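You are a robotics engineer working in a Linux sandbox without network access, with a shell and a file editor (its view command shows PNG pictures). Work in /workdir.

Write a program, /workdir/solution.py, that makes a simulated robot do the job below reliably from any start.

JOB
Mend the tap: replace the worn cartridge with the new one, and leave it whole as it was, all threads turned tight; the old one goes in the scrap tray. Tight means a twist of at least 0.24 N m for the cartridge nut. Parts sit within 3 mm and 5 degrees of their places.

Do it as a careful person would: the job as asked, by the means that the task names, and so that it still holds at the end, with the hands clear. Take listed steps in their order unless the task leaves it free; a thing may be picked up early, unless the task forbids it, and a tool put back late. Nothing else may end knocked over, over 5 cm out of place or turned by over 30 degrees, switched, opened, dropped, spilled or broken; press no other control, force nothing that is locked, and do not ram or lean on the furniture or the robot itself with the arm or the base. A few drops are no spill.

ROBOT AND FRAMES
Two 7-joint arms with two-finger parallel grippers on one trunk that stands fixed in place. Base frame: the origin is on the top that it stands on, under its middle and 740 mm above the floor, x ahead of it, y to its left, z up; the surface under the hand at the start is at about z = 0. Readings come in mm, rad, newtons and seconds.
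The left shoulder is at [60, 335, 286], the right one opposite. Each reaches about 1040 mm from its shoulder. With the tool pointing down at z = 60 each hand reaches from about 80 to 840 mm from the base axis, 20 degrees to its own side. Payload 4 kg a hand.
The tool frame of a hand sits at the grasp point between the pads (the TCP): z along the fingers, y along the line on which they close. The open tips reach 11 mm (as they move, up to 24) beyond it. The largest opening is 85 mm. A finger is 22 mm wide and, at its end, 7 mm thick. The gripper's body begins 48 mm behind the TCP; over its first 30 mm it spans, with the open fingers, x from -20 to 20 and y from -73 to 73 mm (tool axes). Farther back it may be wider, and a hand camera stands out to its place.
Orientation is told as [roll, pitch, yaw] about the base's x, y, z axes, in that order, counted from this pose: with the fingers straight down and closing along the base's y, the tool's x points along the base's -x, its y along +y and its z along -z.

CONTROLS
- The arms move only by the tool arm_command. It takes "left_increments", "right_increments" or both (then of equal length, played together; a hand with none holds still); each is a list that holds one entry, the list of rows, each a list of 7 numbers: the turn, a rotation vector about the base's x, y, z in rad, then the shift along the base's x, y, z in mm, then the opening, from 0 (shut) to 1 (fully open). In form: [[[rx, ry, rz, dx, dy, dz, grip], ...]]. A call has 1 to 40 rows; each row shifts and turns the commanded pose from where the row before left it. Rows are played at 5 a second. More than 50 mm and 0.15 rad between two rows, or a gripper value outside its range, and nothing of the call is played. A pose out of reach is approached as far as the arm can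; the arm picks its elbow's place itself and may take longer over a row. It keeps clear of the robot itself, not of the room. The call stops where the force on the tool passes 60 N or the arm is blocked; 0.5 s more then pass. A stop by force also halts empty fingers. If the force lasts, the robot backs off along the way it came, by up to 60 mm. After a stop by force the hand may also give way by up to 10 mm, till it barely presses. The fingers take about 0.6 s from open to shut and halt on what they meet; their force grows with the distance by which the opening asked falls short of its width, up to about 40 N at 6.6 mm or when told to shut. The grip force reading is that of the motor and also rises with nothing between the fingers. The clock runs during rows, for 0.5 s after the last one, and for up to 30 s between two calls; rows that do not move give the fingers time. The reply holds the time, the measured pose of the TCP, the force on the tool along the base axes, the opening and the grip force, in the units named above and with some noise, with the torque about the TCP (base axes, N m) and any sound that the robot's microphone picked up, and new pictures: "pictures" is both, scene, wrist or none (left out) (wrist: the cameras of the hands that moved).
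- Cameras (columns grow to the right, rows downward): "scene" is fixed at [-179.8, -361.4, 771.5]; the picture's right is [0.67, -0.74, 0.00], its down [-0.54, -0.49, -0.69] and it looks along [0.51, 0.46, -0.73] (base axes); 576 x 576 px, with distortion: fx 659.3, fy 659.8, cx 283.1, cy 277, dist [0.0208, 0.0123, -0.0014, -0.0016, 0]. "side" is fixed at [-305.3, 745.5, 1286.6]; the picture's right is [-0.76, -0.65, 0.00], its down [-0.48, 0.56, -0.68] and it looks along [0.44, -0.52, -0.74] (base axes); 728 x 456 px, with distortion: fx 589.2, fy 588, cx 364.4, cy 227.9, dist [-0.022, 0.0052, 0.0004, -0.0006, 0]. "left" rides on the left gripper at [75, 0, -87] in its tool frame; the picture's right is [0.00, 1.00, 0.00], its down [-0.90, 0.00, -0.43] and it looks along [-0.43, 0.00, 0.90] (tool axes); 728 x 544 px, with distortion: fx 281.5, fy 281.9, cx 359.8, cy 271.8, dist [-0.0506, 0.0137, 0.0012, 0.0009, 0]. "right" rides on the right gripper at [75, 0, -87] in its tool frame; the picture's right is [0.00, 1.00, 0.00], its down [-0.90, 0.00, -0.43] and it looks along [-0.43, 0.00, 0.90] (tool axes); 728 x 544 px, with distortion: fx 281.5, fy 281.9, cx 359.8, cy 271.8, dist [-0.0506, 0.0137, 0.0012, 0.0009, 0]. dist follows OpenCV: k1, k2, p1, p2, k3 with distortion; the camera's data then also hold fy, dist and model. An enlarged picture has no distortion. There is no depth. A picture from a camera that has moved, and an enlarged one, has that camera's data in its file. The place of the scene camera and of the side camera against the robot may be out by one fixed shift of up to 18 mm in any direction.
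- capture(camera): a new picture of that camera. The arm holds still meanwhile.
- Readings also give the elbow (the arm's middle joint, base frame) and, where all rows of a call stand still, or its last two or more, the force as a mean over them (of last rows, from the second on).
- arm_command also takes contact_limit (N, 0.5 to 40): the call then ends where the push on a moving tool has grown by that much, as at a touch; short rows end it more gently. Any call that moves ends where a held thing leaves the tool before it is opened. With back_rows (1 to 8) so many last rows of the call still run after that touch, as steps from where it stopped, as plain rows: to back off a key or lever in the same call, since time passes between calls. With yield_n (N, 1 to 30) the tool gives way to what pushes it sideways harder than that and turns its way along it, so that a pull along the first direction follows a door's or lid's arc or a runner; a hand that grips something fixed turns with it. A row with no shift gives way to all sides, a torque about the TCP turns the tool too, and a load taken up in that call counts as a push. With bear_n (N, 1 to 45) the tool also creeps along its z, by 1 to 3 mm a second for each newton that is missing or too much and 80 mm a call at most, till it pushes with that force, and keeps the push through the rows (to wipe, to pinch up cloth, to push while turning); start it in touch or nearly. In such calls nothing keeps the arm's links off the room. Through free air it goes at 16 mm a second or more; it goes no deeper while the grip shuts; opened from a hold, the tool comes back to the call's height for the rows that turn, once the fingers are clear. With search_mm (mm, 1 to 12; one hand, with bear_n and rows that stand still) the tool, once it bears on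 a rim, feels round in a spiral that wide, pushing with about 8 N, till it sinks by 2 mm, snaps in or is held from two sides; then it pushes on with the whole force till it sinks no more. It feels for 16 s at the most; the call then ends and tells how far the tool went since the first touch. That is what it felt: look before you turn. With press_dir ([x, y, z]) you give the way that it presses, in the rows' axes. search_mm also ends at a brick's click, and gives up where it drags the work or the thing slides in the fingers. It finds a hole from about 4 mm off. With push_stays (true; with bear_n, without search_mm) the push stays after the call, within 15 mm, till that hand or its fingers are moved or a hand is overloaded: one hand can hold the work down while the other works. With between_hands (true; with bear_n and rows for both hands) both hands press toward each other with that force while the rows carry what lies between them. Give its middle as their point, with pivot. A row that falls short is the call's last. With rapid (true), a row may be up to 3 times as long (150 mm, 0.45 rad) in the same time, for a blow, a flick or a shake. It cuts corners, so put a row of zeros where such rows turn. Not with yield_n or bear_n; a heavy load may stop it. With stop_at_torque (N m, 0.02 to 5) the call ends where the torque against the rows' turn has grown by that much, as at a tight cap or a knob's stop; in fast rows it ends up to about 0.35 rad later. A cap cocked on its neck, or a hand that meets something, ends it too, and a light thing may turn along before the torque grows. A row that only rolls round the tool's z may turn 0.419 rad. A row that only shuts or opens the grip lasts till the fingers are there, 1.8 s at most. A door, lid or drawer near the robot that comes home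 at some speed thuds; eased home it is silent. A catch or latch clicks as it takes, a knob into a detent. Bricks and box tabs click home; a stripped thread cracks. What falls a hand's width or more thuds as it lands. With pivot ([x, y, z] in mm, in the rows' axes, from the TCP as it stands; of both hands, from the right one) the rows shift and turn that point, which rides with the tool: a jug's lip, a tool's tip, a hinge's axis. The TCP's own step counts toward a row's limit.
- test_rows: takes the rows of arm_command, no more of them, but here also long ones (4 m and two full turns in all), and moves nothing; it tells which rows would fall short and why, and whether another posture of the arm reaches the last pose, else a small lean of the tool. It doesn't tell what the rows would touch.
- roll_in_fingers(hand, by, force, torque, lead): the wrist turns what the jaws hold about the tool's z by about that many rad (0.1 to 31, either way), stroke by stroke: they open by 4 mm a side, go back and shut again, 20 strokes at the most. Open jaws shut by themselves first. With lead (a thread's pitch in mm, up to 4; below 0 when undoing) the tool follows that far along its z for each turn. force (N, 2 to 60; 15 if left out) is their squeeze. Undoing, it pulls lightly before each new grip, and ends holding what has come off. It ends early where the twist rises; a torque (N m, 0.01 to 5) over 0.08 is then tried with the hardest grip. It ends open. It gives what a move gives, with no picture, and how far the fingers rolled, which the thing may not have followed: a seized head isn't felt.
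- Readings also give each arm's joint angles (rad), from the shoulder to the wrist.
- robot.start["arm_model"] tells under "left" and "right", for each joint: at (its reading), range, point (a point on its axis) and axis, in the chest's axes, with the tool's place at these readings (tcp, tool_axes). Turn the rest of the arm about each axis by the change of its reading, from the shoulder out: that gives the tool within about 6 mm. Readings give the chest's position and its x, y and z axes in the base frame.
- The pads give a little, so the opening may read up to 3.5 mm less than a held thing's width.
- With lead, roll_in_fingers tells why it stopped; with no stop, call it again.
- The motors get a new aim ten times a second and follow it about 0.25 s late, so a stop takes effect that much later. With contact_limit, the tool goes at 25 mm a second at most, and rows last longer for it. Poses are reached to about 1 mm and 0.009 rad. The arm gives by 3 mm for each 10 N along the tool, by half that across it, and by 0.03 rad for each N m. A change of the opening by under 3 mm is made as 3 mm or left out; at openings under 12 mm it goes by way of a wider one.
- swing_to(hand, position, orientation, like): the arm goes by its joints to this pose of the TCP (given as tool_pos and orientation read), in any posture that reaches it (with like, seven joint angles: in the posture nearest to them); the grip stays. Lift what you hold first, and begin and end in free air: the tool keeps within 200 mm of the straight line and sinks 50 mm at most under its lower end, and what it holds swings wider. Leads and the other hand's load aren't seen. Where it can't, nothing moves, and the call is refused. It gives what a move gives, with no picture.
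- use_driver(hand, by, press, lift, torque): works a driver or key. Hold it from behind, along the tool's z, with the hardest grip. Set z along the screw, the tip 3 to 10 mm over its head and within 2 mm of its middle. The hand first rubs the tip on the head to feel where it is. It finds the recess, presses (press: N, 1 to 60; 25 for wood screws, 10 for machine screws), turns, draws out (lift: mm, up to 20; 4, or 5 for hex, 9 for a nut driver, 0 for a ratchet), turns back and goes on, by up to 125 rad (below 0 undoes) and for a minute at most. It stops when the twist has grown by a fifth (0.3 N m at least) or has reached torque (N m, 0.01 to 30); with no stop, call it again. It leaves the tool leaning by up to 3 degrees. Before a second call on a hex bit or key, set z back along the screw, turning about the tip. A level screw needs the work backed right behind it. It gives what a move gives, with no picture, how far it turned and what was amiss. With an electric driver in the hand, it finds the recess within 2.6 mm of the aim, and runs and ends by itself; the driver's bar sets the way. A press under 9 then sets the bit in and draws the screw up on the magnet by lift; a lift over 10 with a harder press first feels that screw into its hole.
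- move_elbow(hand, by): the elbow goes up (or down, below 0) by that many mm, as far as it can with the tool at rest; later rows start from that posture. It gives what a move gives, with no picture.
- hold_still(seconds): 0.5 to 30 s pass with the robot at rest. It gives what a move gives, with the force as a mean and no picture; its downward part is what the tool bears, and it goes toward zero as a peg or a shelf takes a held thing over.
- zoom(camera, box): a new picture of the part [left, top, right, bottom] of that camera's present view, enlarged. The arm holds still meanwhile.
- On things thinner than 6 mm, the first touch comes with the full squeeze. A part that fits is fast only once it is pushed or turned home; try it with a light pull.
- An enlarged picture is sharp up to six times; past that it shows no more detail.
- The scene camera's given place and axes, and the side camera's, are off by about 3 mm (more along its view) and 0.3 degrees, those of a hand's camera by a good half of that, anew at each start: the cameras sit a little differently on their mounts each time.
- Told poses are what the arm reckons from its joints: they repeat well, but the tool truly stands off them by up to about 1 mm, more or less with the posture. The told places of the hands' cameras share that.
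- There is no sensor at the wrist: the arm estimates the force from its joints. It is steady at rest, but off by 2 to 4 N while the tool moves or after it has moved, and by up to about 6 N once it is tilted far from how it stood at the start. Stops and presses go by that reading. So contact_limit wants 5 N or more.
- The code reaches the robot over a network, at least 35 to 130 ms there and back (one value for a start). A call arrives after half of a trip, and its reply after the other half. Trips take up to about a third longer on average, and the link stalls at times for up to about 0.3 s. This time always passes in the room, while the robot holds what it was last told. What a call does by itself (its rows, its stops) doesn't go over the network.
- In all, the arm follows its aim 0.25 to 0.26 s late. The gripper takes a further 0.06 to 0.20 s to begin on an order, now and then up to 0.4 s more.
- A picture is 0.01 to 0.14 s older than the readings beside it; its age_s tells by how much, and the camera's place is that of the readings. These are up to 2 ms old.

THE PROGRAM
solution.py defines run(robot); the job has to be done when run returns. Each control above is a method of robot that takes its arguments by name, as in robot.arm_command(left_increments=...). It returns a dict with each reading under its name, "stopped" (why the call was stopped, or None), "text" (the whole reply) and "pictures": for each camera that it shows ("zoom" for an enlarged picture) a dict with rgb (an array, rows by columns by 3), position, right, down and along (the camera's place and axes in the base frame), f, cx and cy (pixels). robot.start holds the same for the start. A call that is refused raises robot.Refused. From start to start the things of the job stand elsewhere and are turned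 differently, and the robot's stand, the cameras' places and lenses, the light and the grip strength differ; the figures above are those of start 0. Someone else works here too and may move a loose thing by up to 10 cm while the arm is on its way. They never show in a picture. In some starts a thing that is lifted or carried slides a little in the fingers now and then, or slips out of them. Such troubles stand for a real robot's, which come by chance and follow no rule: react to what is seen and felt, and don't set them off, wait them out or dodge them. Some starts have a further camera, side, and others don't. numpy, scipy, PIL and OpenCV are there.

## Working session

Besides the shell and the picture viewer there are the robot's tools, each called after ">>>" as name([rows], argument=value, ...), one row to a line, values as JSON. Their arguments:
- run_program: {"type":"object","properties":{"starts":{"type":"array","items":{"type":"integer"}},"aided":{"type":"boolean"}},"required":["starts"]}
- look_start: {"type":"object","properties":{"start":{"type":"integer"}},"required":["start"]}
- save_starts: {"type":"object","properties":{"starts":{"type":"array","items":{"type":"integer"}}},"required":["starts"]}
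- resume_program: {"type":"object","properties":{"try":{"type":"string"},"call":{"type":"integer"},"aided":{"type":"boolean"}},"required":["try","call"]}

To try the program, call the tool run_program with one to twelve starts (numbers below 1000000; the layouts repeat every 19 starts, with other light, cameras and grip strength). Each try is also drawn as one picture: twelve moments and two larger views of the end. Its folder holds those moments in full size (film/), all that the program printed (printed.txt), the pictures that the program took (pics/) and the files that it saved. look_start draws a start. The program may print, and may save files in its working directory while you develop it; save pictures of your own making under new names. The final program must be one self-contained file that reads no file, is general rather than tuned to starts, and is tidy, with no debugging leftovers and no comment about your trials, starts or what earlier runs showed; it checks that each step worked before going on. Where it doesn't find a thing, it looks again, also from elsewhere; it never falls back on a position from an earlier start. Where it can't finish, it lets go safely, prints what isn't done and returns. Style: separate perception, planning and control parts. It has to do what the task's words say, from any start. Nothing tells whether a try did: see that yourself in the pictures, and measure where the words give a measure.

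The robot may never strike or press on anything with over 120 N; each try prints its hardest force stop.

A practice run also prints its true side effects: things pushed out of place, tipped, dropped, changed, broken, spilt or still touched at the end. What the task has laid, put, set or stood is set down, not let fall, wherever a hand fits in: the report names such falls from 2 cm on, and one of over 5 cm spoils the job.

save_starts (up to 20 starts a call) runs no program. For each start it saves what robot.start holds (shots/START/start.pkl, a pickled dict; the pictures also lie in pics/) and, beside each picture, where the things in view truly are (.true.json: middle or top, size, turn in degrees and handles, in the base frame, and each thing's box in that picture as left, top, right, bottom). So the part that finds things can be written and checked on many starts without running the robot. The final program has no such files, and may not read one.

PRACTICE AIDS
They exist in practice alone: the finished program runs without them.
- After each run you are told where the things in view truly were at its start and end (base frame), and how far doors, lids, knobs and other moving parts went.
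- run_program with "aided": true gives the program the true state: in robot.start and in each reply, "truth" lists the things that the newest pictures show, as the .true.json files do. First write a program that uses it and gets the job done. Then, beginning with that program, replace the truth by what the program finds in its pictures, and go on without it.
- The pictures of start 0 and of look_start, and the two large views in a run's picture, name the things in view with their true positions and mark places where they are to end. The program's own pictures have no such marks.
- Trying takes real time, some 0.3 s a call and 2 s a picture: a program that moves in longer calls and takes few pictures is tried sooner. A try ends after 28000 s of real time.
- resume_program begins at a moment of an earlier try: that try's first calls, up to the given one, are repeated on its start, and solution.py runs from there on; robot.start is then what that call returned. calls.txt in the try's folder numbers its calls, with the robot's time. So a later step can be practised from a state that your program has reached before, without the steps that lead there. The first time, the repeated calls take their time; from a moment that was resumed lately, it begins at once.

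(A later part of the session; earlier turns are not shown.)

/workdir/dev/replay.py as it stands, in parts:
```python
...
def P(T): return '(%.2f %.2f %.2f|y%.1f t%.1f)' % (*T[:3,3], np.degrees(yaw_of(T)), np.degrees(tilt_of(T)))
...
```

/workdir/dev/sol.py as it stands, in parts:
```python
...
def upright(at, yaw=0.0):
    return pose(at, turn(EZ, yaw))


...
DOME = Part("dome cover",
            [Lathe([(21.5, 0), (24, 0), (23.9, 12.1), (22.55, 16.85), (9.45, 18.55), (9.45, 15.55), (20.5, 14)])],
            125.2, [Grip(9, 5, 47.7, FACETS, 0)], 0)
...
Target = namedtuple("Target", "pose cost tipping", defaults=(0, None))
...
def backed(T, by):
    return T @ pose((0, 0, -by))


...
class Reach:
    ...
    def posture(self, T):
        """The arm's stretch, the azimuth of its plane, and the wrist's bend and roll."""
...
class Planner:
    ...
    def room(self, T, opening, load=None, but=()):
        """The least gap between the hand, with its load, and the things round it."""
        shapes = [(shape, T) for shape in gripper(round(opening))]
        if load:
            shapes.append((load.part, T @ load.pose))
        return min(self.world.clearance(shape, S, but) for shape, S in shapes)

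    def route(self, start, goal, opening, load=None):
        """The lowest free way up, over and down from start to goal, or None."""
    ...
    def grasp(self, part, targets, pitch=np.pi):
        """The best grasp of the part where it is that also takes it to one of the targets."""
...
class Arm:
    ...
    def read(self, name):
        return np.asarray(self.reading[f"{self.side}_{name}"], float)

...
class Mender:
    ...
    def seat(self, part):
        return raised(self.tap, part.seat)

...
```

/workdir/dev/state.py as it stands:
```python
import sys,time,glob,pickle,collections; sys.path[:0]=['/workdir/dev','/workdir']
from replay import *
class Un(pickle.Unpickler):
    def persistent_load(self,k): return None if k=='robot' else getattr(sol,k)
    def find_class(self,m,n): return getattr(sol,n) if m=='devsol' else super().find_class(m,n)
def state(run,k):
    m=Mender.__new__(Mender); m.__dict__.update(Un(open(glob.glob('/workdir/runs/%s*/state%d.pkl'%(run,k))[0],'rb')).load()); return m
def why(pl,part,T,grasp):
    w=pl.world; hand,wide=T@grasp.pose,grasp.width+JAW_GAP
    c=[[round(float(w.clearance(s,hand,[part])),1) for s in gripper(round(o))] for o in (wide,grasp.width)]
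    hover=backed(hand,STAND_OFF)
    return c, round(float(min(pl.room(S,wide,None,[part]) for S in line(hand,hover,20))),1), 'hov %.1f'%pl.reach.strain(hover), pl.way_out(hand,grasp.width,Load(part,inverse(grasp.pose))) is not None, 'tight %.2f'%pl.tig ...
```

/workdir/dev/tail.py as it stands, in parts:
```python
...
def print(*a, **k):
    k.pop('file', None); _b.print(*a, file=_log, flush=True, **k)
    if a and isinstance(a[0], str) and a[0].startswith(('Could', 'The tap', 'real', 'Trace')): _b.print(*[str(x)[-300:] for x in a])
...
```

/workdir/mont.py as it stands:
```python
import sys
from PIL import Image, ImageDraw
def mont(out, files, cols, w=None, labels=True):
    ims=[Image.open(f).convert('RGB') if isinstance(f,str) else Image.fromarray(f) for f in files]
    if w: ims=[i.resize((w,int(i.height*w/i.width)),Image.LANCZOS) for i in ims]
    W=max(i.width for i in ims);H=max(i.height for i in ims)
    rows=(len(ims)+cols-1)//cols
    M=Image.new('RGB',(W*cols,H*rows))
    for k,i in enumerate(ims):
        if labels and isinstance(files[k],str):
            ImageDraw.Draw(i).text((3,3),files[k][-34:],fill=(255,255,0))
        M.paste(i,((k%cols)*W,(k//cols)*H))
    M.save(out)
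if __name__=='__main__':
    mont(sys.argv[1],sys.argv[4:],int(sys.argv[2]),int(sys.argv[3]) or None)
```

```bash
cd /workdir; for s in 22 15 18; do echo "--- $s"; grep -nE -B3 -A16 "^Trying again: the cartridge nut has slipped" runs/028_start$s/log.txt | grep -vE '^[0-9]+-    t[0-9]+ . (arm_ \{\} .*\]  $|move)' | sed -E 's/ q\[[^]]*\]//; s/stopped in row ([0-9]+) \([a-z]+ hand\): /STOP\1 /; s/; the commanded[a-z ]*//' | grep -v parking| cut -c1-170; done; grep anyhow runs/028_start18/log.txt | sed -n 2,14p
```

```text
--- 22
1544-    t2635 r arm_ {'contact_limit': 9} (353.12 -184.51 164.68|y-33.2 t0.2) w34.0 F[-0.8 -2.1 -1.4]  
1545-    t2637 r arm_ {} (352.72 -184.71 202.08|y-33.2 t0.2) w0.0 F[-0.2 -0.8  0.4] STOP8 the held thing left the tool
1546:Trying again: the cartridge nut has slipped out of the fingers.
1553-  #131 anyhow NUT (352.37 -185.04 124.75|y26.8 t0.8) s=0.74  [1.0s]
1555-  grasp ('NUT', ('w34 p0 c0.0', '(352.63 -184.70 154.11|y-93.2 t0.8)')) [0.3s]
1558-  #132 near NUT (352.70 -182.62 128.68|y27.1 t2.3) s=0.78  [0.1s]
1560-    t2666 r arm_ {'contact_limit': 9} (351.96 -183.51 157.18|y-92.9 t2.1) w50.4 F[-1.2 -1.4 -0.6]  
--- 15
128-    t214 l arm_ {'contact_limit': 9} (319.72 121.68 163.55|y-119.7 t0.1) w34.0 F[ 0.1 -0.4 -1.6]  
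129-    t217 l arm_ {} (319.72 121.58 223.85|y-119.7 t0.1) w0.0 F[-1.   1.5 -0.1] STOP10 the held thing left the tool
130:Trying again: the cartridge nut has slipped out of the fingers.
137-  #12 anyhow NUT (320.76 120.28 131.37|y1.8 t18.8) s=0.72  [1.0s]
139-  grasp ('NUT', None) [0.1s]
141-  grasp ('NUT', ('w34 p15 c0.0', '(325.52 119.97 160.11|y-178.2 t176.1)')) [0.1s]
144-  #13 near NUT (321.31 120.49 132.90|y1.6 t18.6) s=0.75  [0.1s]
146-    t247 l arm_ {'contact_limit': 9} (325.66 120.64 161.63|y-178.1 t176.5) w50.5 F[-0.2  0.9 -0.5]  
--
1496-  #139 held NUT (180.32 21.73 61.14|y-60.2 t0.3) s=0.70 moved [-0.02 -0.08 -0.94] [-0.   -0.32  0.39] [0.3s]
1497-    t2522 l arm_ {} (185.97 23.14 209.77|y122.2 t0.0) w0.0 F[0.7 2.5 0. ] STOP6 the held thing left the tool['heard: thud']
1498:Trying again: the cartridge nut has slipped out of the fingers.
1509-  #140 anyhow NUT (123.24 0.14 17.64|y-135.8 t2.5) s=0.59  [3.5s]
1510-  grasp ('NUT', None) [0.0s]
1512-  grasp ('NUT', ('w34 p150 c0.3', '(125.42 -8.56 28.81|y104.2 t152.5)')) [0.4s]
--- 18
311-    t506 r arm_ {'contact_limit': 9} (353.52 -182.91 165.80|y-39.6 t0.6) w33.9 F[-0.2 -1.3  0.8]  
312-    t508 r arm_ {} (353.33 -183.21 224.91|y-39.6 t0.5) w0.0 F[-0.5 -0.5  0. ] STOP10 the held thing left the tool
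313:Trying again: the cartridge nut has slipped out of the fingers.
320-  #30 anyhow NUT (353.95 -184.14 131.42|y-170.7 t20.3) s=0.69  [1.1s]
322-  grasp ('NUT', ('w34 p0 c0.0', '(344.14 -186.98 158.96|y-170.7 t159.7)')) [0.3s]
325-  #31 near NUT (354.72 -184.28 134.48|y-170.4 t21.4) s=0.87  [0.1s]
327-    t540 r arm_ {'contact_limit': 9} (344.77 -188.13 160.52|y-170.5 t158.3) w50.3 F[-0.8  0.  -0.7]  
--
1482-  #135 held NUT (414.35 -503.51 61.95|y30.7 t0.6) s=0.69 moved [ 0.25  0.03 -1.51] [ 0.01 -0.28 -0.76] [0.3s]
1483-    t2521 r arm_ {} (417.49 -319.07 209.38|y157.7 t0.5) w0.0 F[1.1 0.1 0.2] STOP11 the held thing left the tool['heard: thud']
1484:Trying again: the cartridge nut has slipped out of the fingers.
1495-  #136 anyhow NUT (456.48 -379.00 -0.78|y-176.2 t12.2) s=0.40  [3.9s]
1500-  #137 anyhow NUT (371.78 -288.33 21.89|y-147.0 t114.4) s=0.36  [3.7s]
  #30 anyhow NUT (353.95 -184.14 131.42|y-170.7 t20.3) s=0.69  [1.1s]
  #136 anyhow NUT (456.48 -379.00 -0.78|y-176.2 t12.2) s=0.40  [3.9s]
  #137 anyhow NUT (371.78 -288.33 21.89|y-147.0 t114.4) s=0.36  [3.7s]
  #138 anyhow NUT (233.36 -446.98 17.17|y36.4 t41.7) s=0.46  [4.4s]
  #139 anyhow NUT (455.94 -378.54 -0.34|y-51.6 t7.9) s=0.36  [4.0s]
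  #140 anyhow NUT (373.32 -284.92 13.43|y-149.2 t116.1) s=0.46  [3.7s]
  #141 anyhow NUT (237.43 -448.49 31.20|y1.8 t168.5) s=0.44  [4.0s]
  #142 anyhow NUT (463.39 -371.63 1.08|y-151.3 t17.7) s=0.18  [4.3s]
  #143 anyhow NUT (373.13 -285.11 13.92|y-148.7 t116.1) s=0.44  [4.1s]
  #144 anyhow NUT (239.27 -447.76 9.64|y-151.5 t4.1) s=0.41  [4.7s]
  #145 anyhow NUT (463.13 -372.64 1.11|y-150.9 t17.5) s=0.21  [4.2s]
  #146 anyhow NUT (373.27 -285.09 13.65|y-150.3 t115.8) s=0.45  [4.0s]
  #147 anyhow NUT (243.37 -446.05 18.09|y-158.6 t29.8) s=0.42  [4.7s]
```

```bash
cd /workdir; cat > /tmp/t.py <<'EOF'
import sys; sys.path.insert(0,'/workdir/dev')
from state import *
m=state('028_start14',6); pl=m.planner; arm=m.arm; print(P(arm.pose), arm.opening)
seats=[Target(m.seat(DOME) @ upright((0, 0, 0), a), 0.5 * (a > 0)) for a in np.arange(0, 2 * np.pi, np.pi / 6)]
g=pl.grasp(DOME,seats,0.3); goal=backed(m.world.places[DOME]@g.pose,60)
r=pl.route(arm.pose,goal,arm.opening); print(r and len(r), pl.room(arm.pose,arm.opening), pl.room(goal,arm.opening))
if r:
    for T in r[::3]: print(P(T), np.array(pl.reach.posture(T)))
print(arm.read('joint angles'))
EOF
python3 /tmp/t.py; grep -n "test_rows" runs/028_start14/calls.txt | tail -3 | cut -c1-300; tail -3 runs/028_start14/calls.txt | cut -c1-300; python3 mont.py m.png 2 750 runs/028_start14/map.png runs/028_start11/map.png  runs/028_start27/map.png runs/028_start15/map.png
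```

```text
(352.65 -184.50 211.28|y-38.6 t179.7) 50.4
None 40.0 40.0
[ 0.07  0.19 -0.45  2.01  0.1   0.96  1.9 ]
197:197 293.9 s test_rows
208:208 308.0 s test_rows
219:219 323.0 s test_rows
265 416.9 s zoom
266 417.1 s zoom
267 435.3 s arm_command
```

```bash
cd /workdir; ls; wc -l src/*; cat build.sh; cat dev/tail.py
```

```text
build.sh
dev
m.png
m2.png
mk.sh
mont.py
pics
runs
shots
solution.py
src
start0
   15 src/00_head.py
  285 src/10_geometry.py
   88 src/15_things.py
  158 src/20_view.py
  199 src/25_fit.py
  201 src/30_find.py
  353 src/40_plan.py
  147 src/50_control.py
  555 src/60_task.py
 2001 total
#!/bin/bash
cd /workdir; cat src/[0-9]*.py > dev/sol.py
if [ "$1" = final ]; then cp dev/sol.py solution.py; else cat dev/sol.py dev/tail.py > solution.py; fi
python3 -c "import ast;ast.parse(open('solution.py').read())"

# ---------------------------------------------------------------- development only
import sys as _sys, time as _time, pickle as _pickle, traceback as _tb
np.set_printoptions(precision=2, suppress=True, linewidth=220)
import builtins as _b
_log = open('log.txt', 'w')
def print(*a, **k):
    k.pop('file', None); _b.print(*a, file=_log, flush=True, **k)
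    if a and isinstance(a[0], str) and a[0].startswith(('Could', 'The tap', 'real', 'Trace')): _b.print(*[str(x)[-300:] for x in a])
_G = globals(); _n = [0]; _ctx = {}
def _name(s): return next((k for k in ('LEVER','DOME','NUT','NEW','WORN','SLAB','BLOCK','TRAY','SPOUT','BODY') if _G[k] is s), '?')
def _P(T): return '(%.2f %.2f %.2f|y%.1f t%.1f)' % (*T[:3,3], np.degrees(yaw_of(T)), np.degrees(min(tilt_of(T),np.pi-tilt_of(T)) if T[2,2]<-.999 else tilt_of(T)))
def _draw(view, shape, T, others):
    im = np.ascontiguousarray(np.clip(view.rgb,0,255).astype(np.uint8))
    e = seen_edges(view, shape, T, others, 9)
    for u, v in view.project(carry(T, e[:, :3])): cv2.circle(im, (int(u*8), int(v*8)), 12, (0,255,0), -1, cv2.LINE_AA, 3)
    return im
def _wrap_loc(fn):
    f = _G[fn]
    def g(part, *a, **k):
        t0=_time.time(); r = f(part, *a, **k); _n[0] += 1
        views = [x for x in a if isinstance(x, View)] or [x for x in a if isinstance(x, list) and x and isinstance(x[0], View)][0]
        others = next((x for x in a if isinstance(x, list) and x and isinstance(x[0], tuple)), [])
        extra = ''
        if fn == 'locate_held':
            h0, h1 = inverse(views[0].hand) @ a[0], inverse(views[0].hand) @ r.pose
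            extra = 'moved %s %s' % (carry(h1,part.pivot)-carry(h0,part.pivot), np.degrees(rotation_between(h0, h1)))
        print('  #%d %s %s %s s=%.2f %s [%.1fs]' % (_n[0], fn[7:], _name(part), _P(r.pose), r.support, extra, _time.time()-t0))
        cv2.imwrite('f%02d_%s_%s.jpg' % (_n[0], fn[7:], _name(part)), np.hstack([cv2.resize(_draw(v, part, r.pose, others), (546,408), interpolation=cv2.INTER_AREA) for v in views])[..., ::-1], [1, 80])
        _pickle.dump(dict(fn=fn, part=_name(part), args=[x for x in a if isinstance(x, np.ndarray) or (isinstance(x,list) and x and isinstance(x[0],(int,float)))], others=[(_name(s), T) for s, T in others], views=[v._src for v in views], result=tuple(r)), open('f%02d.pkl' % _n[0], 'wb'))
        return r
    _G[fn] = g
for _f in ('locate_standing','locate_near','locate_held','locate_anyhow'): _wrap_loc(_f)
_vi = View.__init__
def _vinit(self, picture, slant, balance=1.0, opening=None):
    _vi(self, picture, slant, balance, opening)
    self._src = dict(picture={k: v for k, v in picture.items() if k != 'rgb'}, slant=slant, balance=balance, opening=opening, jpg=cv2.imencode('.jpg', picture['rgb'], [1, 96])[1])
View.__init__ = _vinit
_call = Arm.call
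def _c(self, control, **a):
    r = _call(self, control, **a); _ctx['calls'] = _ctx.get('calls', 0) + 1
    ex = [l for l in self.reading['text'].split('\n') if l and not l.startswith(('left_','right_','t:','chest','stop')) and 'joints allow' not in l]
    opts = {k: v for k, v in a.items() if 'increments' not in k and k != 'hand'}
    if opts or r or ex or VERBOSE:
        print('    t%.0f %s %s %s w%.1f F%s q%s %s %s' % (self.reading['t'], self.side[0] + ' ' + control[:4], opts, _P(self.pose), self.opening, self.read('wrist_force'), self.read('joint angles'), (r or '')[:100], [e[:150] for e in ex] or ''))
    return r
Arm.call = _c
def _wrap_m(cls, fn, show):
    f = getattr(cls, fn)
    def g(self, *a, **k):
        t0=_time.time(); r = f(self, *a, **k); print(' ', fn, show(self, a, r), '[%.1fs]' % (_time.time()-t0)); return r
    setattr(cls, fn, g)
_wrap_m(Planner, 'grasp', lambda s, a, r: (_name(a[0]), r and ('w%.0f p%.0f c%.1f' % (r.width, np.degrees(r.pitch), r.cost), _P(s.world.places[a[0]] @ r.pose))))
_wrap_m(Planner, 'parking', lambda s, a, r: (len(r), sorted({(round(t.pose[0,3]), round(t.pose[1,3]), round(float(t.cost),1)) for t in r}, key=lambda x: x[2])[:3]))
_wrap_m(Mender, 'lower_to', lambda s, a, r: '%.2f %s' % (r, _P(s.arm.pose @ s.arm.load.pose)))
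def _map(s):
    h = s.world.table.ceiling; im = cv2.applyColorMap(np.clip(h/400*255,0,255).astype(np.uint8), cv2.COLORMAP_JET); im = cv2.resize(im, None, fx=4, fy=4, interpolation=0)
    for sh, T in s.world.others():
        for p in carry(T, sh.skin): cv2.circle(im, (int((p[1]+900)*.4), int((p[0]+300)*.4)), 0, (255,255,255))
    for a in s.arms.values():
        cv2.line(im, *[(int((p[1]+900)*.4), int((p[0]+300)*.4)) for p in (a.reach.shoulder, a.pose[:3,3])], (255,0,255), 2)
    cv2.imwrite('map.png', im[::-1, ::-1])
    return s.arm.side, _P(s.tap), {_name(k): _P(T) for k, T in s.world.others() if _name(k) in ('TRAY','BLOCK','NEW','SPOUT')}
_wrap_m(Mender, 'survey', lambda s, a, r: _map(s))
_cal = calibrate
def calibrate(s):
    r = _cal(s); print('  calibrate', len(s), r[0][:3,3], np.degrees(rotation_between(pose(), r[0])), r[1], '%.2f' % r[2]); return r
class _Pk(_pickle.Pickler):
    def persistent_id(self, o):
        if isinstance(o, Shape): return _name(o) if _name(o) != '?' else None
        if o is _ctx.get('robot'): return 'robot'
class _Un(_pickle.Unpickler):
    def persistent_load(self, k): return _ctx['robot'] if k == 'robot' else _G[k]
    def find_class(self, m, n): return _G[n] if n in _G and isinstance(_G[n], type) and not m.startswith(('numpy', 'builtins')) else super().find_class(m, n)
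class _Count:
    def __init__(self, r): self._r, self.start, self.Refused, self.n = r, r.start, r.Refused, 0
    def __getattr__(self, k):
        f = getattr(self._r, k)
        def g(**a):
            self.n += 1; return f(**a)
        return g
import types as _types
_mod = _types.ModuleType('devsol'); _mod.__dict__.update(_G); _sys.modules['devsol'] = _mod
for _o in list(_G.values()):
    if isinstance(_o, type) and _o.__module__ == __name__: _o.__module__ = 'devsol'
_steps = Mender.steps
def _msteps(self):
    out = []
    for k, (name, step) in enumerate(_steps(self)):
        def g(k=k, name=name, step=step):
            if RESUME and k <= RESUME[1]:
                if k == RESUME[1]:
                    self.__dict__.update(_Un(open(RESUME[0] + '/state%d.pkl' % k, 'rb')).load())
                    for a in self.arms.values(): a.reading = self.robot.start
                return
            step()
            for v in self.panorama + [a.first_view for a in self.arms.values()]: v.blurs = {}
            if SAVE: _Pk(open('state%d.pkl' % k, 'wb')).dump(self.__dict__)
            print('== step %d done (%s) call %d t=%.0f' % (k, name, self.robot.n, self.arm.reading['t']))
        out.append((name, g))
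    return out
Mender.steps = _msteps
_mi = Mender.__init__
def _minit(self, robot):
    if RESUME: self.robot = robot
    else: _mi(self, robot)
Mender.__init__ = _minit
RESUME = None
SAVE = True
_run = run
VERBOSE = True
def run(robot):
    t0 = _time.time()
    robot = _ctx['robot'] = _Count(robot)
    try: _run(robot)
    except Exception: print('Traceback', _tb.format_exc())
    print('real %.0fs cpu %.0fs calls %d' % (_time.time()-t0, _time.process_time(), _ctx.get('calls', 0)))
```

```bash
cd /workdir; cat src/00_head.py src/10_geometry.py src/15_things.py src/20_view.py
```

```text
"""Mend a mixer tap: swap its worn cartridge for the new one.

The lever, the dome cover and the cartridge nut come off and are stood on the table, the
worn cartridge goes to the scrap tray, and the tap is built up again round the new one.
"""
import functools
import itertools
import re
from collections import namedtuple

import cv2
import numpy as np
from scipy.optimize import least_squares
from scipy.spatial.transform import Rotation

# ======================================================================================
# Geometry: poses are 4 x 4 matrices in mm; solids know their distance field and edges
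# ======================================================================================

EX, EY, EZ = np.eye(3)
DOWN = np.diag([-1.0, 1.0, -1.0])


def pose(at=(0, 0, 0), axes=None):
    T = np.eye(4)
    T[:3, 3] = at
    if axes is not None:
        T[:3, :3] = axes
    return T


def turn(axis, angle):
    return Rotation.from_rotvec(np.asarray(axis, float) * angle).as_matrix()


def upright(at, yaw=0.0):
    return pose(at, turn(EZ, yaw))


def hand_down(at, yaw=0.0):
    return pose(at, turn(EZ, yaw) @ DOWN)


def inverse(T):
    return pose(-T[:3, :3].T @ T[:3, 3], T[:3, :3].T)


def carry(T, points):
    return np.asarray(points, float) @ T[:3, :3].T + T[:3, 3]


def shifted(T, by):
    return pose(T[:3, 3] + by, T[:3, :3])


def raised(T, by):
    return shifted(T, by * EZ)


def rotation_between(A, B):
    """The rotation vector, in base axes, that takes pose A's axes to pose B's."""
    return Rotation.from_matrix(B[:3, :3] @ A[:3, :3].T).as_rotvec()


def yaw_of(T):
    """The heading of a part or a hand, read from its y axis."""
    return np.arctan2(-T[0, 1], T[1, 1])


def tilt_of(T):
    return np.arccos(np.clip(T[2, 2], -1, 1))


def apart(A, B):
    """The distance and the angle between two poses."""
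    return norm(B[:3, 3] - A[:3, 3]), norm(rotation_between(A, B))


def alike(A, B, distance, angle):
    return norm(B[:3, 3] - A[:3, 3]) < distance and norm(rotation_between(A, B)) < angle


def nudged(T, pivot, shift, rotation):
    """The pose turned by a rotation vector about a point, and shifted."""
    R = turn(rotation, 1)
    return pose(pivot + shift + R @ (T[:3, 3] - pivot), R @ T[:3, :3])


def wrap(angle, period=2 * np.pi):
    return (angle + period / 2) % period - period / 2


def norm(v):
    return np.sqrt(np.square(v).sum(-1))


def unit(v):
    return v / np.maximum(norm(v), 1e-9)[..., None]


def lattice(*ticks):
    return np.stack(np.meshgrid(*ticks, indexing="ij"), -1).reshape(-1, len(ticks))


def ticks_within(reach, step):
    return np.arange(-int(reach / step), int(reach / step) + 1) * float(step)


def spaced(a, b, step):
    """Points between a and b, at the middles of equal pieces."""
    a, b = np.asarray(a, float), np.asarray(b, float)
    n = max(2, int(norm(b - a) / step))
    return a + (b - a) * ((np.arange(n) + 0.5) / n)[:, None]


@functools.lru_cache(maxsize=4096)
def segment_edge(a, b, step):
    points = spaced(a, b, step)
    return np.hstack([points, np.tile(unit(np.subtract(b, a, dtype=float)), (len(points), 1))])


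@functools.lru_cache(maxsize=4096)
def circle_edge(radius, z, step):
    a = np.linspace(0, 2 * np.pi, max(8, int(2 * np.pi * radius / step)), endpoint=False)
    c, s = np.cos(a), np.sin(a)
    return np.stack([radius * c, radius * s, z + 0 * a, -s, c, 0 * a], 1)


def outside(gaps):
    """The distance to a solid that is the overlap of mutually square slabs."""
    return norm(np.maximum(gaps, 0)) + np.minimum(gaps.max(-1), 0)


def stretch_within(normals, offsets, starts, ways):
    """From where to where, between 0 and 1, the lines start + t * way run inside all planes."""
    closing = ways @ normals.T + 1e-9
    t = (offsets - 0.2 - starts @ normals.T) / closing
    return np.maximum(np.where(closing < 0, t, 0).max(1), 0), np.minimum(np.where(closing > 0, t, 1).min(1), 1)


class Solid:
    """A piece of a shape, placed by `frame` in its owner."""

    def __init__(self, frame=None):
        self.frame = pose() if frame is None else frame
        self.to_own = inverse(self.frame)

    def distance(self, points):
        return self.own_distance(carry(self.to_own, points))

    def blocks(self, starts, ends):
        """Which of the lines from start to end pass through the solid."""
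        return self.own_blocks(carry(self.to_own, starts), (ends - starts) @ self.frame[:3, :3])

    def edges(self, eye, step):
        """Rows of point and direction on the creases, and on the outline seen from eye."""
        rows = np.vstack(self.own_edges(carry(self.to_own, eye), step))
        return np.hstack([carry(self.frame, rows[:, :3]), rows[:, 3:] @ self.frame[:3, :3].T])

    def skin(self, step):
        return carry(self.frame, self.own_skin(step))


class Box(Solid):
    NORMALS = np.vstack([np.eye(3), -np.eye(3)])

    def __init__(self, low, high, frame=None):
        super().__init__(frame)
        self.low, self.high = np.minimum(low, high) * 1.0, np.maximum(low, high) * 1.0
        corners = list(itertools.product(*zip(self.low, self.high)))
        self.creases = [(a, b) for a, b in itertools.combinations(corners, 2)
                        if np.count_nonzero(np.subtract(a, b)) == 1]

    def own_distance(self, p):
        return outside(np.maximum(self.low - p, p - self.high))

    def own_blocks(self, starts, ways):
        enter, leave = stretch_within(self.NORMALS, np.r_[self.high, -self.low], starts, ways)
        return enter < leave

    def own_edges(self, eye, step):
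        return [segment_edge(a, b, step) for a, b in self.creases]

    def own_skin(self, step):
        grid = lattice(*(np.linspace(a, b, int(np.ceil((b - a) / step)) + 1)
                         for a, b in zip(self.low, self.high)))
        return grid[self.own_distance(grid) > -1e-6]


class Lathe(Solid):
    """A solid of revolution about z; `profile` lists (radius, z) anticlockwise round its section."""

    def __init__(self, profile, frame=None):
        super().__init__(frame)
        a = np.array(profile, float)
        b = np.roll(a, -1, 0)
        sharp = np.sum(unit(b - a) * unit(a - np.roll(a, 1, 0)), 1) < 0.93
        self.rims = a[sharp & (a[:, 0] > 0)]
        faces = (a[:, 0] > 0) | (b[:, 0] > 0)
        self.feet, self.runs = a[faces], (b - a)[faces] + (0, 1e-4)

    def own_distance(self, p):
        r = np.hypot(p[..., 0], p[..., 1])[..., None] - self.feet[:, 0]
        z = p[..., 2:] - self.feet[:, 1]
        dr, dz = self.runs.T
        share = np.clip((r * dr + z * dz) / (dr * dr + dz * dz), 0, 1)
        crossings = np.sum((z / dz >= 0) & (z / dz < 1) & (r < z / dz * dr), -1)
        return np.hypot(r - share * dr, z - share * dz).min(-1) * (1 - 2 * (crossings % 2))

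    def own_blocks(self, starts, ways):
        dr, dz = self.runs.T
        share, climb = (starts[:, 2:] - self.feet[:, 1]) / dz, ways[:, 2:] / dz
        radius, growth = self.feet[:, 0] + share * dr, climb * dr
        p, w = starts[:, :2], ways[:, :2]
        a = np.sum(w * w, 1)[:, None] - growth ** 2 + 1e-9
        b = np.sum(p * w, 1)[:, None] - radius * growth
        square = b * b - a * (np.sum(p * p, 1)[:, None] - radius ** 2)
        t = (-b + np.array([1, -1])[:, None, None] * np.sqrt(np.abs(square))) / a
        on_face = (square > 0) & (np.abs(share + t * climb - 0.5) <= 0.5)
        return np.any(on_face & (t > 1.2 / norm(ways)[:, None]) & (t < 1), (0, 2))

    def own_edges(self, eye, step):
        rows = [circle_edge(r, z, step) for r, z in self.rims]
        reach, bearing = np.hypot(eye[0], eye[1]), np.arctan2(eye[1], eye[0])
        for (r, z), (dr, dz) in zip(self.feet, self.runs):
            cosine = (r + (eye[2] - z) * dr / dz) / (reach + 1e-9)
            if dz > 4 and abs(cosine) < 0.7:
                for a in bearing + np.arccos(cosine) * np.array([-1, 1]):
                    way = np.array([np.cos(a), np.sin(a)])
                    rows.append(segment_edge((*(r * way), z), (*((r + dr) * way), z + dz), step))
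        return rows

    def own_skin(self, step):
        rims = [foot + run * share for foot, run in zip(self.feet, self.runs)
                for share in np.linspace(0, 1, int(norm(run) / step) + 1, endpoint=False)]
        return np.vstack([circle_edge(r, z, step)[:, :3] for r, z in rims if r > 0])


class Hexagon(Solid):
    """A bored hexagonal prism along z with two of its flats square to y."""

    def __init__(self, across, z0, z1, bore):
        super().__init__()
        self.z0, self.z1, self.bore = z0, z1, bore
        a = np.arange(7) * np.pi / 3
        self.corners = np.stack([np.cos(a), np.sin(a)], 1) * across / np.sqrt(3)
        self.normals = np.vstack([np.stack([-np.sin(a[:6]), np.cos(a[:6]), np.zeros(6)], 1), EZ, -EZ])
        self.offsets = np.r_[[across / 2] * 6, z1, -z0]

    def own_distance(self, p):
        gaps = p @ self.normals.T - self.offsets
        d = outside(np.stack([gaps[..., :6].max(-1), gaps[..., 6:].max(-1)], -1))
        return np.maximum(d, self.bore - norm(p[..., :2]))

    def own_blocks(self, starts, ways):
        enter, leave = stretch_within(self.normals, self.offsets, starts, ways)
        widest = np.maximum(*(norm((starts + t[:, None] * ways)[:, :2]) for t in (enter, leave)))
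        return (enter < leave) & (widest > self.bore + 0.2)

    def own_edges(self, eye, step):
        rows = [circle_edge(self.bore, self.z1, step)]
        for a, b in zip(self.corners, self.corners[1:]):
            rows += [segment_edge((*a, z), (*b, z), step) for z in (self.z0, self.z1)]
            rows.append(segment_edge((*a, self.z0), (*a, self.z1), step))
        return rows

    def own_skin(self, step):
        corners = [(*c, z) for c in self.corners[:6] for z in (self.z0, self.z1)]
        return np.vstack([corners, np.vstack(self.own_edges(None, step))[:, :3]])


def rod(a, b, radius):
    along, length = unit(np.subtract(b, a, dtype=float)), norm(np.subtract(b, a))
    across = unit(np.cross(along, EZ if abs(along[2]) < 0.9 else EX))
    frame = pose(a, np.stack([across, np.cross(along, across), along], 1))
    return Lathe([(0, 0), (radius, 0), (radius, length), (0, length)], frame)


class Shape:
    """A union of solids. `marks` are painted circles, as (centre, radius), square to z."""

    def __init__(self, solids, marks=()):
        self.solids, self.marks = solids, marks
        self.skin = np.vstack([s.skin(7.0) for s in solids])
        low, high = self.skin.min(0), self.skin.max(0)
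        self.middle, self.size = (low + high) / 2, high - low
        self.radius = norm(self.skin - self.middle).max()
        self.pivot = self.middle[2] * EZ

    def distance(self, points):
        return np.min([s.distance(points) for s in self.solids], 0)

    def blocks(self, starts, ends):
        return np.any([s.blocks(starts, ends) for s in self.solids], 0)

    def edges(self, eye, step):
        marks = [circle_edge(radius, 0, step) + np.r_[centre, 0, 0, 0] for centre, radius in self.marks]
        return np.vstack([s.edges(eye, step) for s in self.solids] + marks)


# ======================================================================================
# The things of the job. The tap's frame lies on the table under its axis; the lever
# points along -x and the red dots lie toward +y. A seated part has the same axes.
# ======================================================================================

# A way to hold a part: the pads' middle lies `height` up its axis, the fingertips reach
# `bite` beyond that, and the jaws close across `width` at one of the `spins`.
Grip = namedtuple("Grip", "height bite width spins cost")
FACETS = np.radians(np.arange(7.5, 360, 15))
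FLATS = np.radians(np.arange(0, 360, 60))


class Part(Shape):
    """A loose part. `seat` is the height of its foot in the tap, `period` the turn after
    which its outline repeats, and `dots` the (height, radius) of its red and blue dot."""

    def __init__(self, name, solids, seat, grips, period, dots=None):
        self.dots = None if dots is None else np.array([(0, 8, dots[0]), (0, -8, dots[0])])
        super().__init__(solids, [] if dots is None else [(centre, dots[1]) for centre in self.dots])
        self.name, self.seat, self.grips, self.period = name, seat, grips, period


def cartridge(name):
    solids = [Lathe([(0, 4), (17.5, 4), (17.5, 34.7), (16.5, 35.7), (12, 35.7), (12, 51.4), (11.1, 52.3), (0, 52.3)]),
              Box((-4.5, -4.5, 52.3), (4.5, 4.5, 68.3))]
    square = np.arange(4) * np.pi / 2
    grips = [Grip(61, 6.5, 9, square, 0.1), Grip(65, 5, 9, square, 0.6),
             Grip(46, 5, 24, FACETS, 0.0), Grip(49, 4, 24, FACETS, 0.5),
             Grip(22, 8, 35, FACETS, 0.1), Grip(31, 5, 35, FACETS, 0.5), Grip(11, 5, 35, FACETS, 0.5)]
    part = Part(name, solids, 87, grips, np.pi / 2, (52.4, 2.6))
    part.skin = np.vstack([part.skin, circle_edge(14, 0, 7)[:, :3]])  # the pegs under its base
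    return part


LEVER = Part("lever", [Lathe([(0, 0), (22.5, 0), (22.5, 20.9), (19.4, 24), (0, 24)]),
                       Box((-68.2, -9, -7), (0, 9, 0), pose((-16.1, 0, 23.9), turn(EY, np.radians(6))))],
             144, [Grip(12, 7, 45, FACETS[[0, 11, 12, 23]], 0), Grip(12, 7, 45, FACETS, 0.3)], 2 * np.pi, (24.5, 3))
DOME = Part("dome cover",
            [Lathe([(21.5, 0), (24, 0), (23.9, 12.1), (22.55, 16.85), (9.45, 18.55), (9.45, 15.55), (20.5, 14)])],
            125.2, [Grip(9, 5, 47.7, FACETS, 0)], 0)
NUT = Part("cartridge nut", [Hexagon(34.1, 5.6, 16.3, 12.45), Lathe([(12.45, 0), (17.4, 0), (17.4, 6.5), (12.45, 6.5)])],
           122, [Grip(11, 4.8, 34.1, FLATS, 0), Grip(11, 4.8, 39.4, FLATS + np.pi / 6, 0.7)], np.pi / 3)
NEW = cartridge("new cartridge")
WORN = cartridge("worn cartridge")

SLAB = Shape([Box((-70, -110, 18), (90, 110, 38))])
BODY = Shape([Lathe([(0, 38), (24, 38), (24, 124.2), (23.2, 125), (19.5, 125), (18, 123.5), (18, 87), (0, 87)])])
SPOUT = Shape([rod((20, 0, 67), (160, 0, 128.5), 8.5), rod((163, 0, 136), (170, 0, 96), 11)])
BLOCK = Shape([Box((-30, -75, 0), (30, 75, 20))])
TRAY_FLOOR = 4
TRAY = Shape([Box((-65, -50, 0), (65, 50, TRAY_FLOOR))]
             + [Box((-65, s * 47, 0), (65, s * 50, 30)) for s in (-1, 1)]
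             + [Box((s * 62, -50, 0), (s * 65, 50, 30)) for s in (-1, 1)])
THREAD_PITCH = 1.0
WIDEST = 85


def tip_reach(opening):
    """How far the fingertips reach beyond the TCP: they swing on links as the jaws move."""
    return np.sqrt(57.5 ** 2 - (opening / 2 - 5.7) ** 2) - 33.2


@functools.lru_cache(maxsize=None)
def gripper(opening):
    """The hand's shape in the tool frame, in two pieces: the fingertips and the rest."""
    tip, half = tip_reach(opening), opening / 2
    crank = 0.8 * (1 - opening / WIDEST) - 0.13
    knuckle = np.array([30.6 + 31.8 * np.cos(crank), -83.5 + 31.8 * np.sin(crank)])
    inner, outer = np.array([half + 7.5, tip - 44.5]), np.array([half + 25.5, tip - 51])

    def link(a, b, width, side):
        angle = np.arctan2(-side * (b[0] - a[0]), b[1] - a[1])
        frame = pose((0, side * a[0], a[1]), turn(EX, angle))
        return Box((-width, -6, -5), (width, 6, norm(b - a) + 5), frame)

    tips, rest = [], [Box((-20, -40, -80), (20, 40, -48)), rod((0, 0, -135), (0, 0, -76), 42),
                      rod((0, 0, -350), (0, 0, -135), 48),
                      Box((55, -16, -135), (105, 16, -75)), Box((40, -46, -190), (85, 46, -140)),
                      Box((-75, -25, -150), (-35, 25, -95))]
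    for side in (-1, 1):
        tips += [Box((-11, side * half, tip - 37.5), (11, side * (half + 7), tip)),
                 Box((-11, side * (half + 7), tip - 40), (11, side * (half + 15), tip - 6))]
        rest += [link(inner, outer, 14, side), link(outer, knuckle, 14, side),
                 link(np.array([13.2, -77.5]), inner, 19.5, side),
                 link(np.array([30.6, -83.5]), knuckle, 14, side)]
    return Shape(tips), Shape(rest)


# ======================================================================================
# Perception: pictures
# ======================================================================================

MOUNT = pose((75, 0, -87), np.array([[0, -0.9025, -0.4307], [1, 0, 0], [0, -0.4307, 0.9025]]))


class Camera:
    """A pinhole camera with lens distortion, at the place that a picture tells.
    `slant` is how it truly sits on its mount."""

    def __init__(self, picture, slant):
        axes = np.stack([picture[k] for k in ("right", "down", "along")], 1)
        self.told = pose(picture["position"], Rotation.from_matrix(axes).as_matrix())
        self.height, self.width = picture["rgb"].shape[:2]
        self.f = picture["f"]
        self.matrix = np.array([[self.f, 0, picture["cx"]], [0, picture.get("fy", self.f), picture["cy"]],
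                                [0, 0, 1]], float)
        self.dist = np.asarray(picture.get("dist", np.zeros(5)), float)
        self.place(self.told @ slant)

    def place(self, T):
        self.eye, self.axes = T[:3, 3], T[:3, :3]

    def project(self, points):
        p = (np.asarray(points, float) - self.eye) @ self.axes
        depth = np.maximum(p[..., 2], 1e-3)
        x, y = np.clip(p[..., 0] / depth, -3, 3), np.clip(p[..., 1] / depth, -3, 3)
        k1, k2, p1, p2 = self.dist[:4]
        r2 = x * x + y * y
        gain = 1 + k1 * r2 + k2 * r2 * r2
        bent = np.stack([x * gain + 2 * p1 * x * y + p2 * (r2 + 2 * x * x),
                         y * gain + p1 * (r2 + 2 * y * y) + 2 * p2 * x * y], -1)
        return bent * np.diag(self.matrix)[:2] + self.matrix[:2, 2]

    def rays(self, pixels):
        flat = cv2.undistortPoints(np.asarray(pixels, float).reshape(-1, 1, 2), self.matrix, self.dist)[:, 0]
        return unit(np.c_[flat, np.ones(len(flat))]) @ self.axes.T

    def on_level(self, pixels, z):
        rays = self.rays(pixels)
        return self.eye + rays * ((z - self.eye[2]) / np.minimum(rays[:, 2], -1e-3))[:, None]

    def scale(self, point):
        """Pixels per mm at that point."""
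        return self.f / np.maximum((point - self.eye) @ self.axes[:, 2], 1.0)

    def shows(self, pixels, margin=2):
        u, v = pixels[..., 0], pixels[..., 1]
        return (u >= margin) & (v >= margin) & (u < self.width - margin) & (v < self.height - margin)

    def box_round(self, point, radius):
        """The part of the picture to enlarge for a ball of that radius."""
        size = np.array([self.width, self.height])
        half = size * np.clip(radius * self.scale(point) / self.height, 1 / 12, 1 / 2)
        middle = np.clip(self.project(point), half, size - half)
        return [int(round(c)) for c in (*(middle - half), *(middle + half))]


class View(Camera):
    """A picture. `balance` makes the table's colour grey; `opening` is given for a hand's camera."""

    def __init__(self, picture, slant, balance=1.0, opening=None):
        super().__init__(picture, slant)
        self.rgb = (np.asarray(picture["rgb"]) * balance).astype(np.float32)
        self.hand, self.opening = self.told @ inverse(MOUNT), opening
        self.fingers = [] if opening is None else [(s, self.hand) for s in gripper(round(opening))]
        self.blurs = {}

    def blurred(self, sigma):
        sigma = 0.7 * 1.5 ** max(0, round(np.log(sigma / 0.7) / np.log(1.5)))
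        if sigma not in self.blurs:
            self.blurs[sigma] = cv2.GaussianBlur(self.rgb, (0, 0), sigma)
        return self.blurs[sigma]

    def tint(self, colour):
        """How strongly each pixel shows the colour, from about 0 for grey to 1."""
        r, g, b = cv2.split(self.blurred(0.7))
        excess = {"red": r - 2 * g + np.minimum(g, b), "blue": b - np.maximum(r, g),
                  "wood": np.minimum(r - b, 3 * (g - b))}[colour]
        return excess / (np.maximum(r, b) + 25)

    def hidden(self, points, things):
        """Which points lie behind one of the (shape, pose) things or behind the own hand."""
        return screened(points, self.eye, [*things, *self.fingers])

    def silhouette(self, things, margin):
        """A mask of the things' solids, widened by so many pixels."""
        mask = np.zeros((self.height, self.width), np.uint8)
        for shape, T in things:
            for solid in shape.solids:
                points = carry(T, solid.skin(15.0))
                points = points[(points - self.eye) @ self.axes[:, 2] > 15]
                if len(points) > 2:
                    outline = np.clip(self.project(points), -2000, 3000).astype(np.int32)
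                    cv2.fillConvexPoly(mask, cv2.convexHull(outline), 1)
        return cv2.dilate(mask, disc(margin)) > 0


def disc(radius):
    return cv2.getStructuringElement(cv2.MORPH_ELLIPSE, (2 * int(radius) + 1,) * 2)


def screened(points, eye, things):
    """Which points the (shape, pose) things hide from the eye."""
    toward = unit(eye - points)
    hidden = np.zeros(len(points), bool)
    for shape, T in things:
        gap = carry(T, shape.middle) - points
        aside = gap - toward * np.maximum(np.sum(gap * toward, 1), 0)[:, None]
        live = np.flatnonzero((norm(aside) < shape.radius) & ~hidden)
        if len(live):
            to_own = inverse(T)
            hidden[live] = shape.blocks(carry(to_own, points[live]), carry(to_own, eye - 30 * toward[live]))
    return hidden


def sample(image, pixels):
    """The image's values at these places (an array of two or three axes, the last u and v)."""
    grid = np.asarray(pixels, np.float32).reshape(len(pixels), -1, 2)
    values = cv2.remap(image, grid[..., 0], grid[..., 1], cv2.INTER_LINEAR, borderMode=cv2.BORDER_REPLICATE)
    return values.reshape(np.shape(pixels)[:-1] + image.shape[2:])


def patches(mask, least):
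    """The pixel lists of the mask's connected patches, the largest first."""
    count, labels, stats, _ = cv2.connectedComponentsWithStats(mask.astype(np.uint8), connectivity=4)
    areas = stats[:, cv2.CC_STAT_AREA]
    return [np.argwhere(labels == i)[:, ::-1] for i in sorted(range(1, count), key=lambda i: -areas[i])[:60]
            if areas[i] >= least]


def bare_table(view):
    """A mask of the empty table top: the large, calm stretches of one grey."""
    logs = np.log(view.blurred(1.5) + 12)
    slope = np.hypot(cv2.Sobel(logs, -1, 1, 0), cv2.Sobel(logs, -1, 0, 1)).max(-1) / 8
    light = logs.mean(-1)
    hue = logs - light[..., None]
    calm = patches(cv2.erode((slope < 0.022).astype(np.uint8), disc(2)), 2500)
    looks = [(p, np.median(light[p[:, 1], p[:, 0]]), np.median(hue[p[:, 1], p[:, 0]], 0)) for p in calm]
    looks = [(p, lit, tone) for p, lit, tone in looks if lit > np.log(55) and np.abs(tone).max() < 0.2]
    mask = np.zeros(light.shape, np.uint8)
    if looks:
        _, table_light, table_tone = looks[0]
        for p, lit, tone in looks:
            if abs(lit - table_light) < 0.25 and np.abs(tone - table_tone).max() < 0.04:
                mask[p[:, 1], p[:, 0]] = 1
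        mask &= np.abs(hue - table_tone).max(-1) < 0.09
    return cv2.dilate(cv2.erode(mask, disc(2)), disc(4)) > 0


def white_balance(picture):
    view = View(picture, pose())
    table = view.rgb[bare_table(view)]
    grey = np.median(table, 0) if len(table) else np.ones(3)
    return grey.mean() / grey
```

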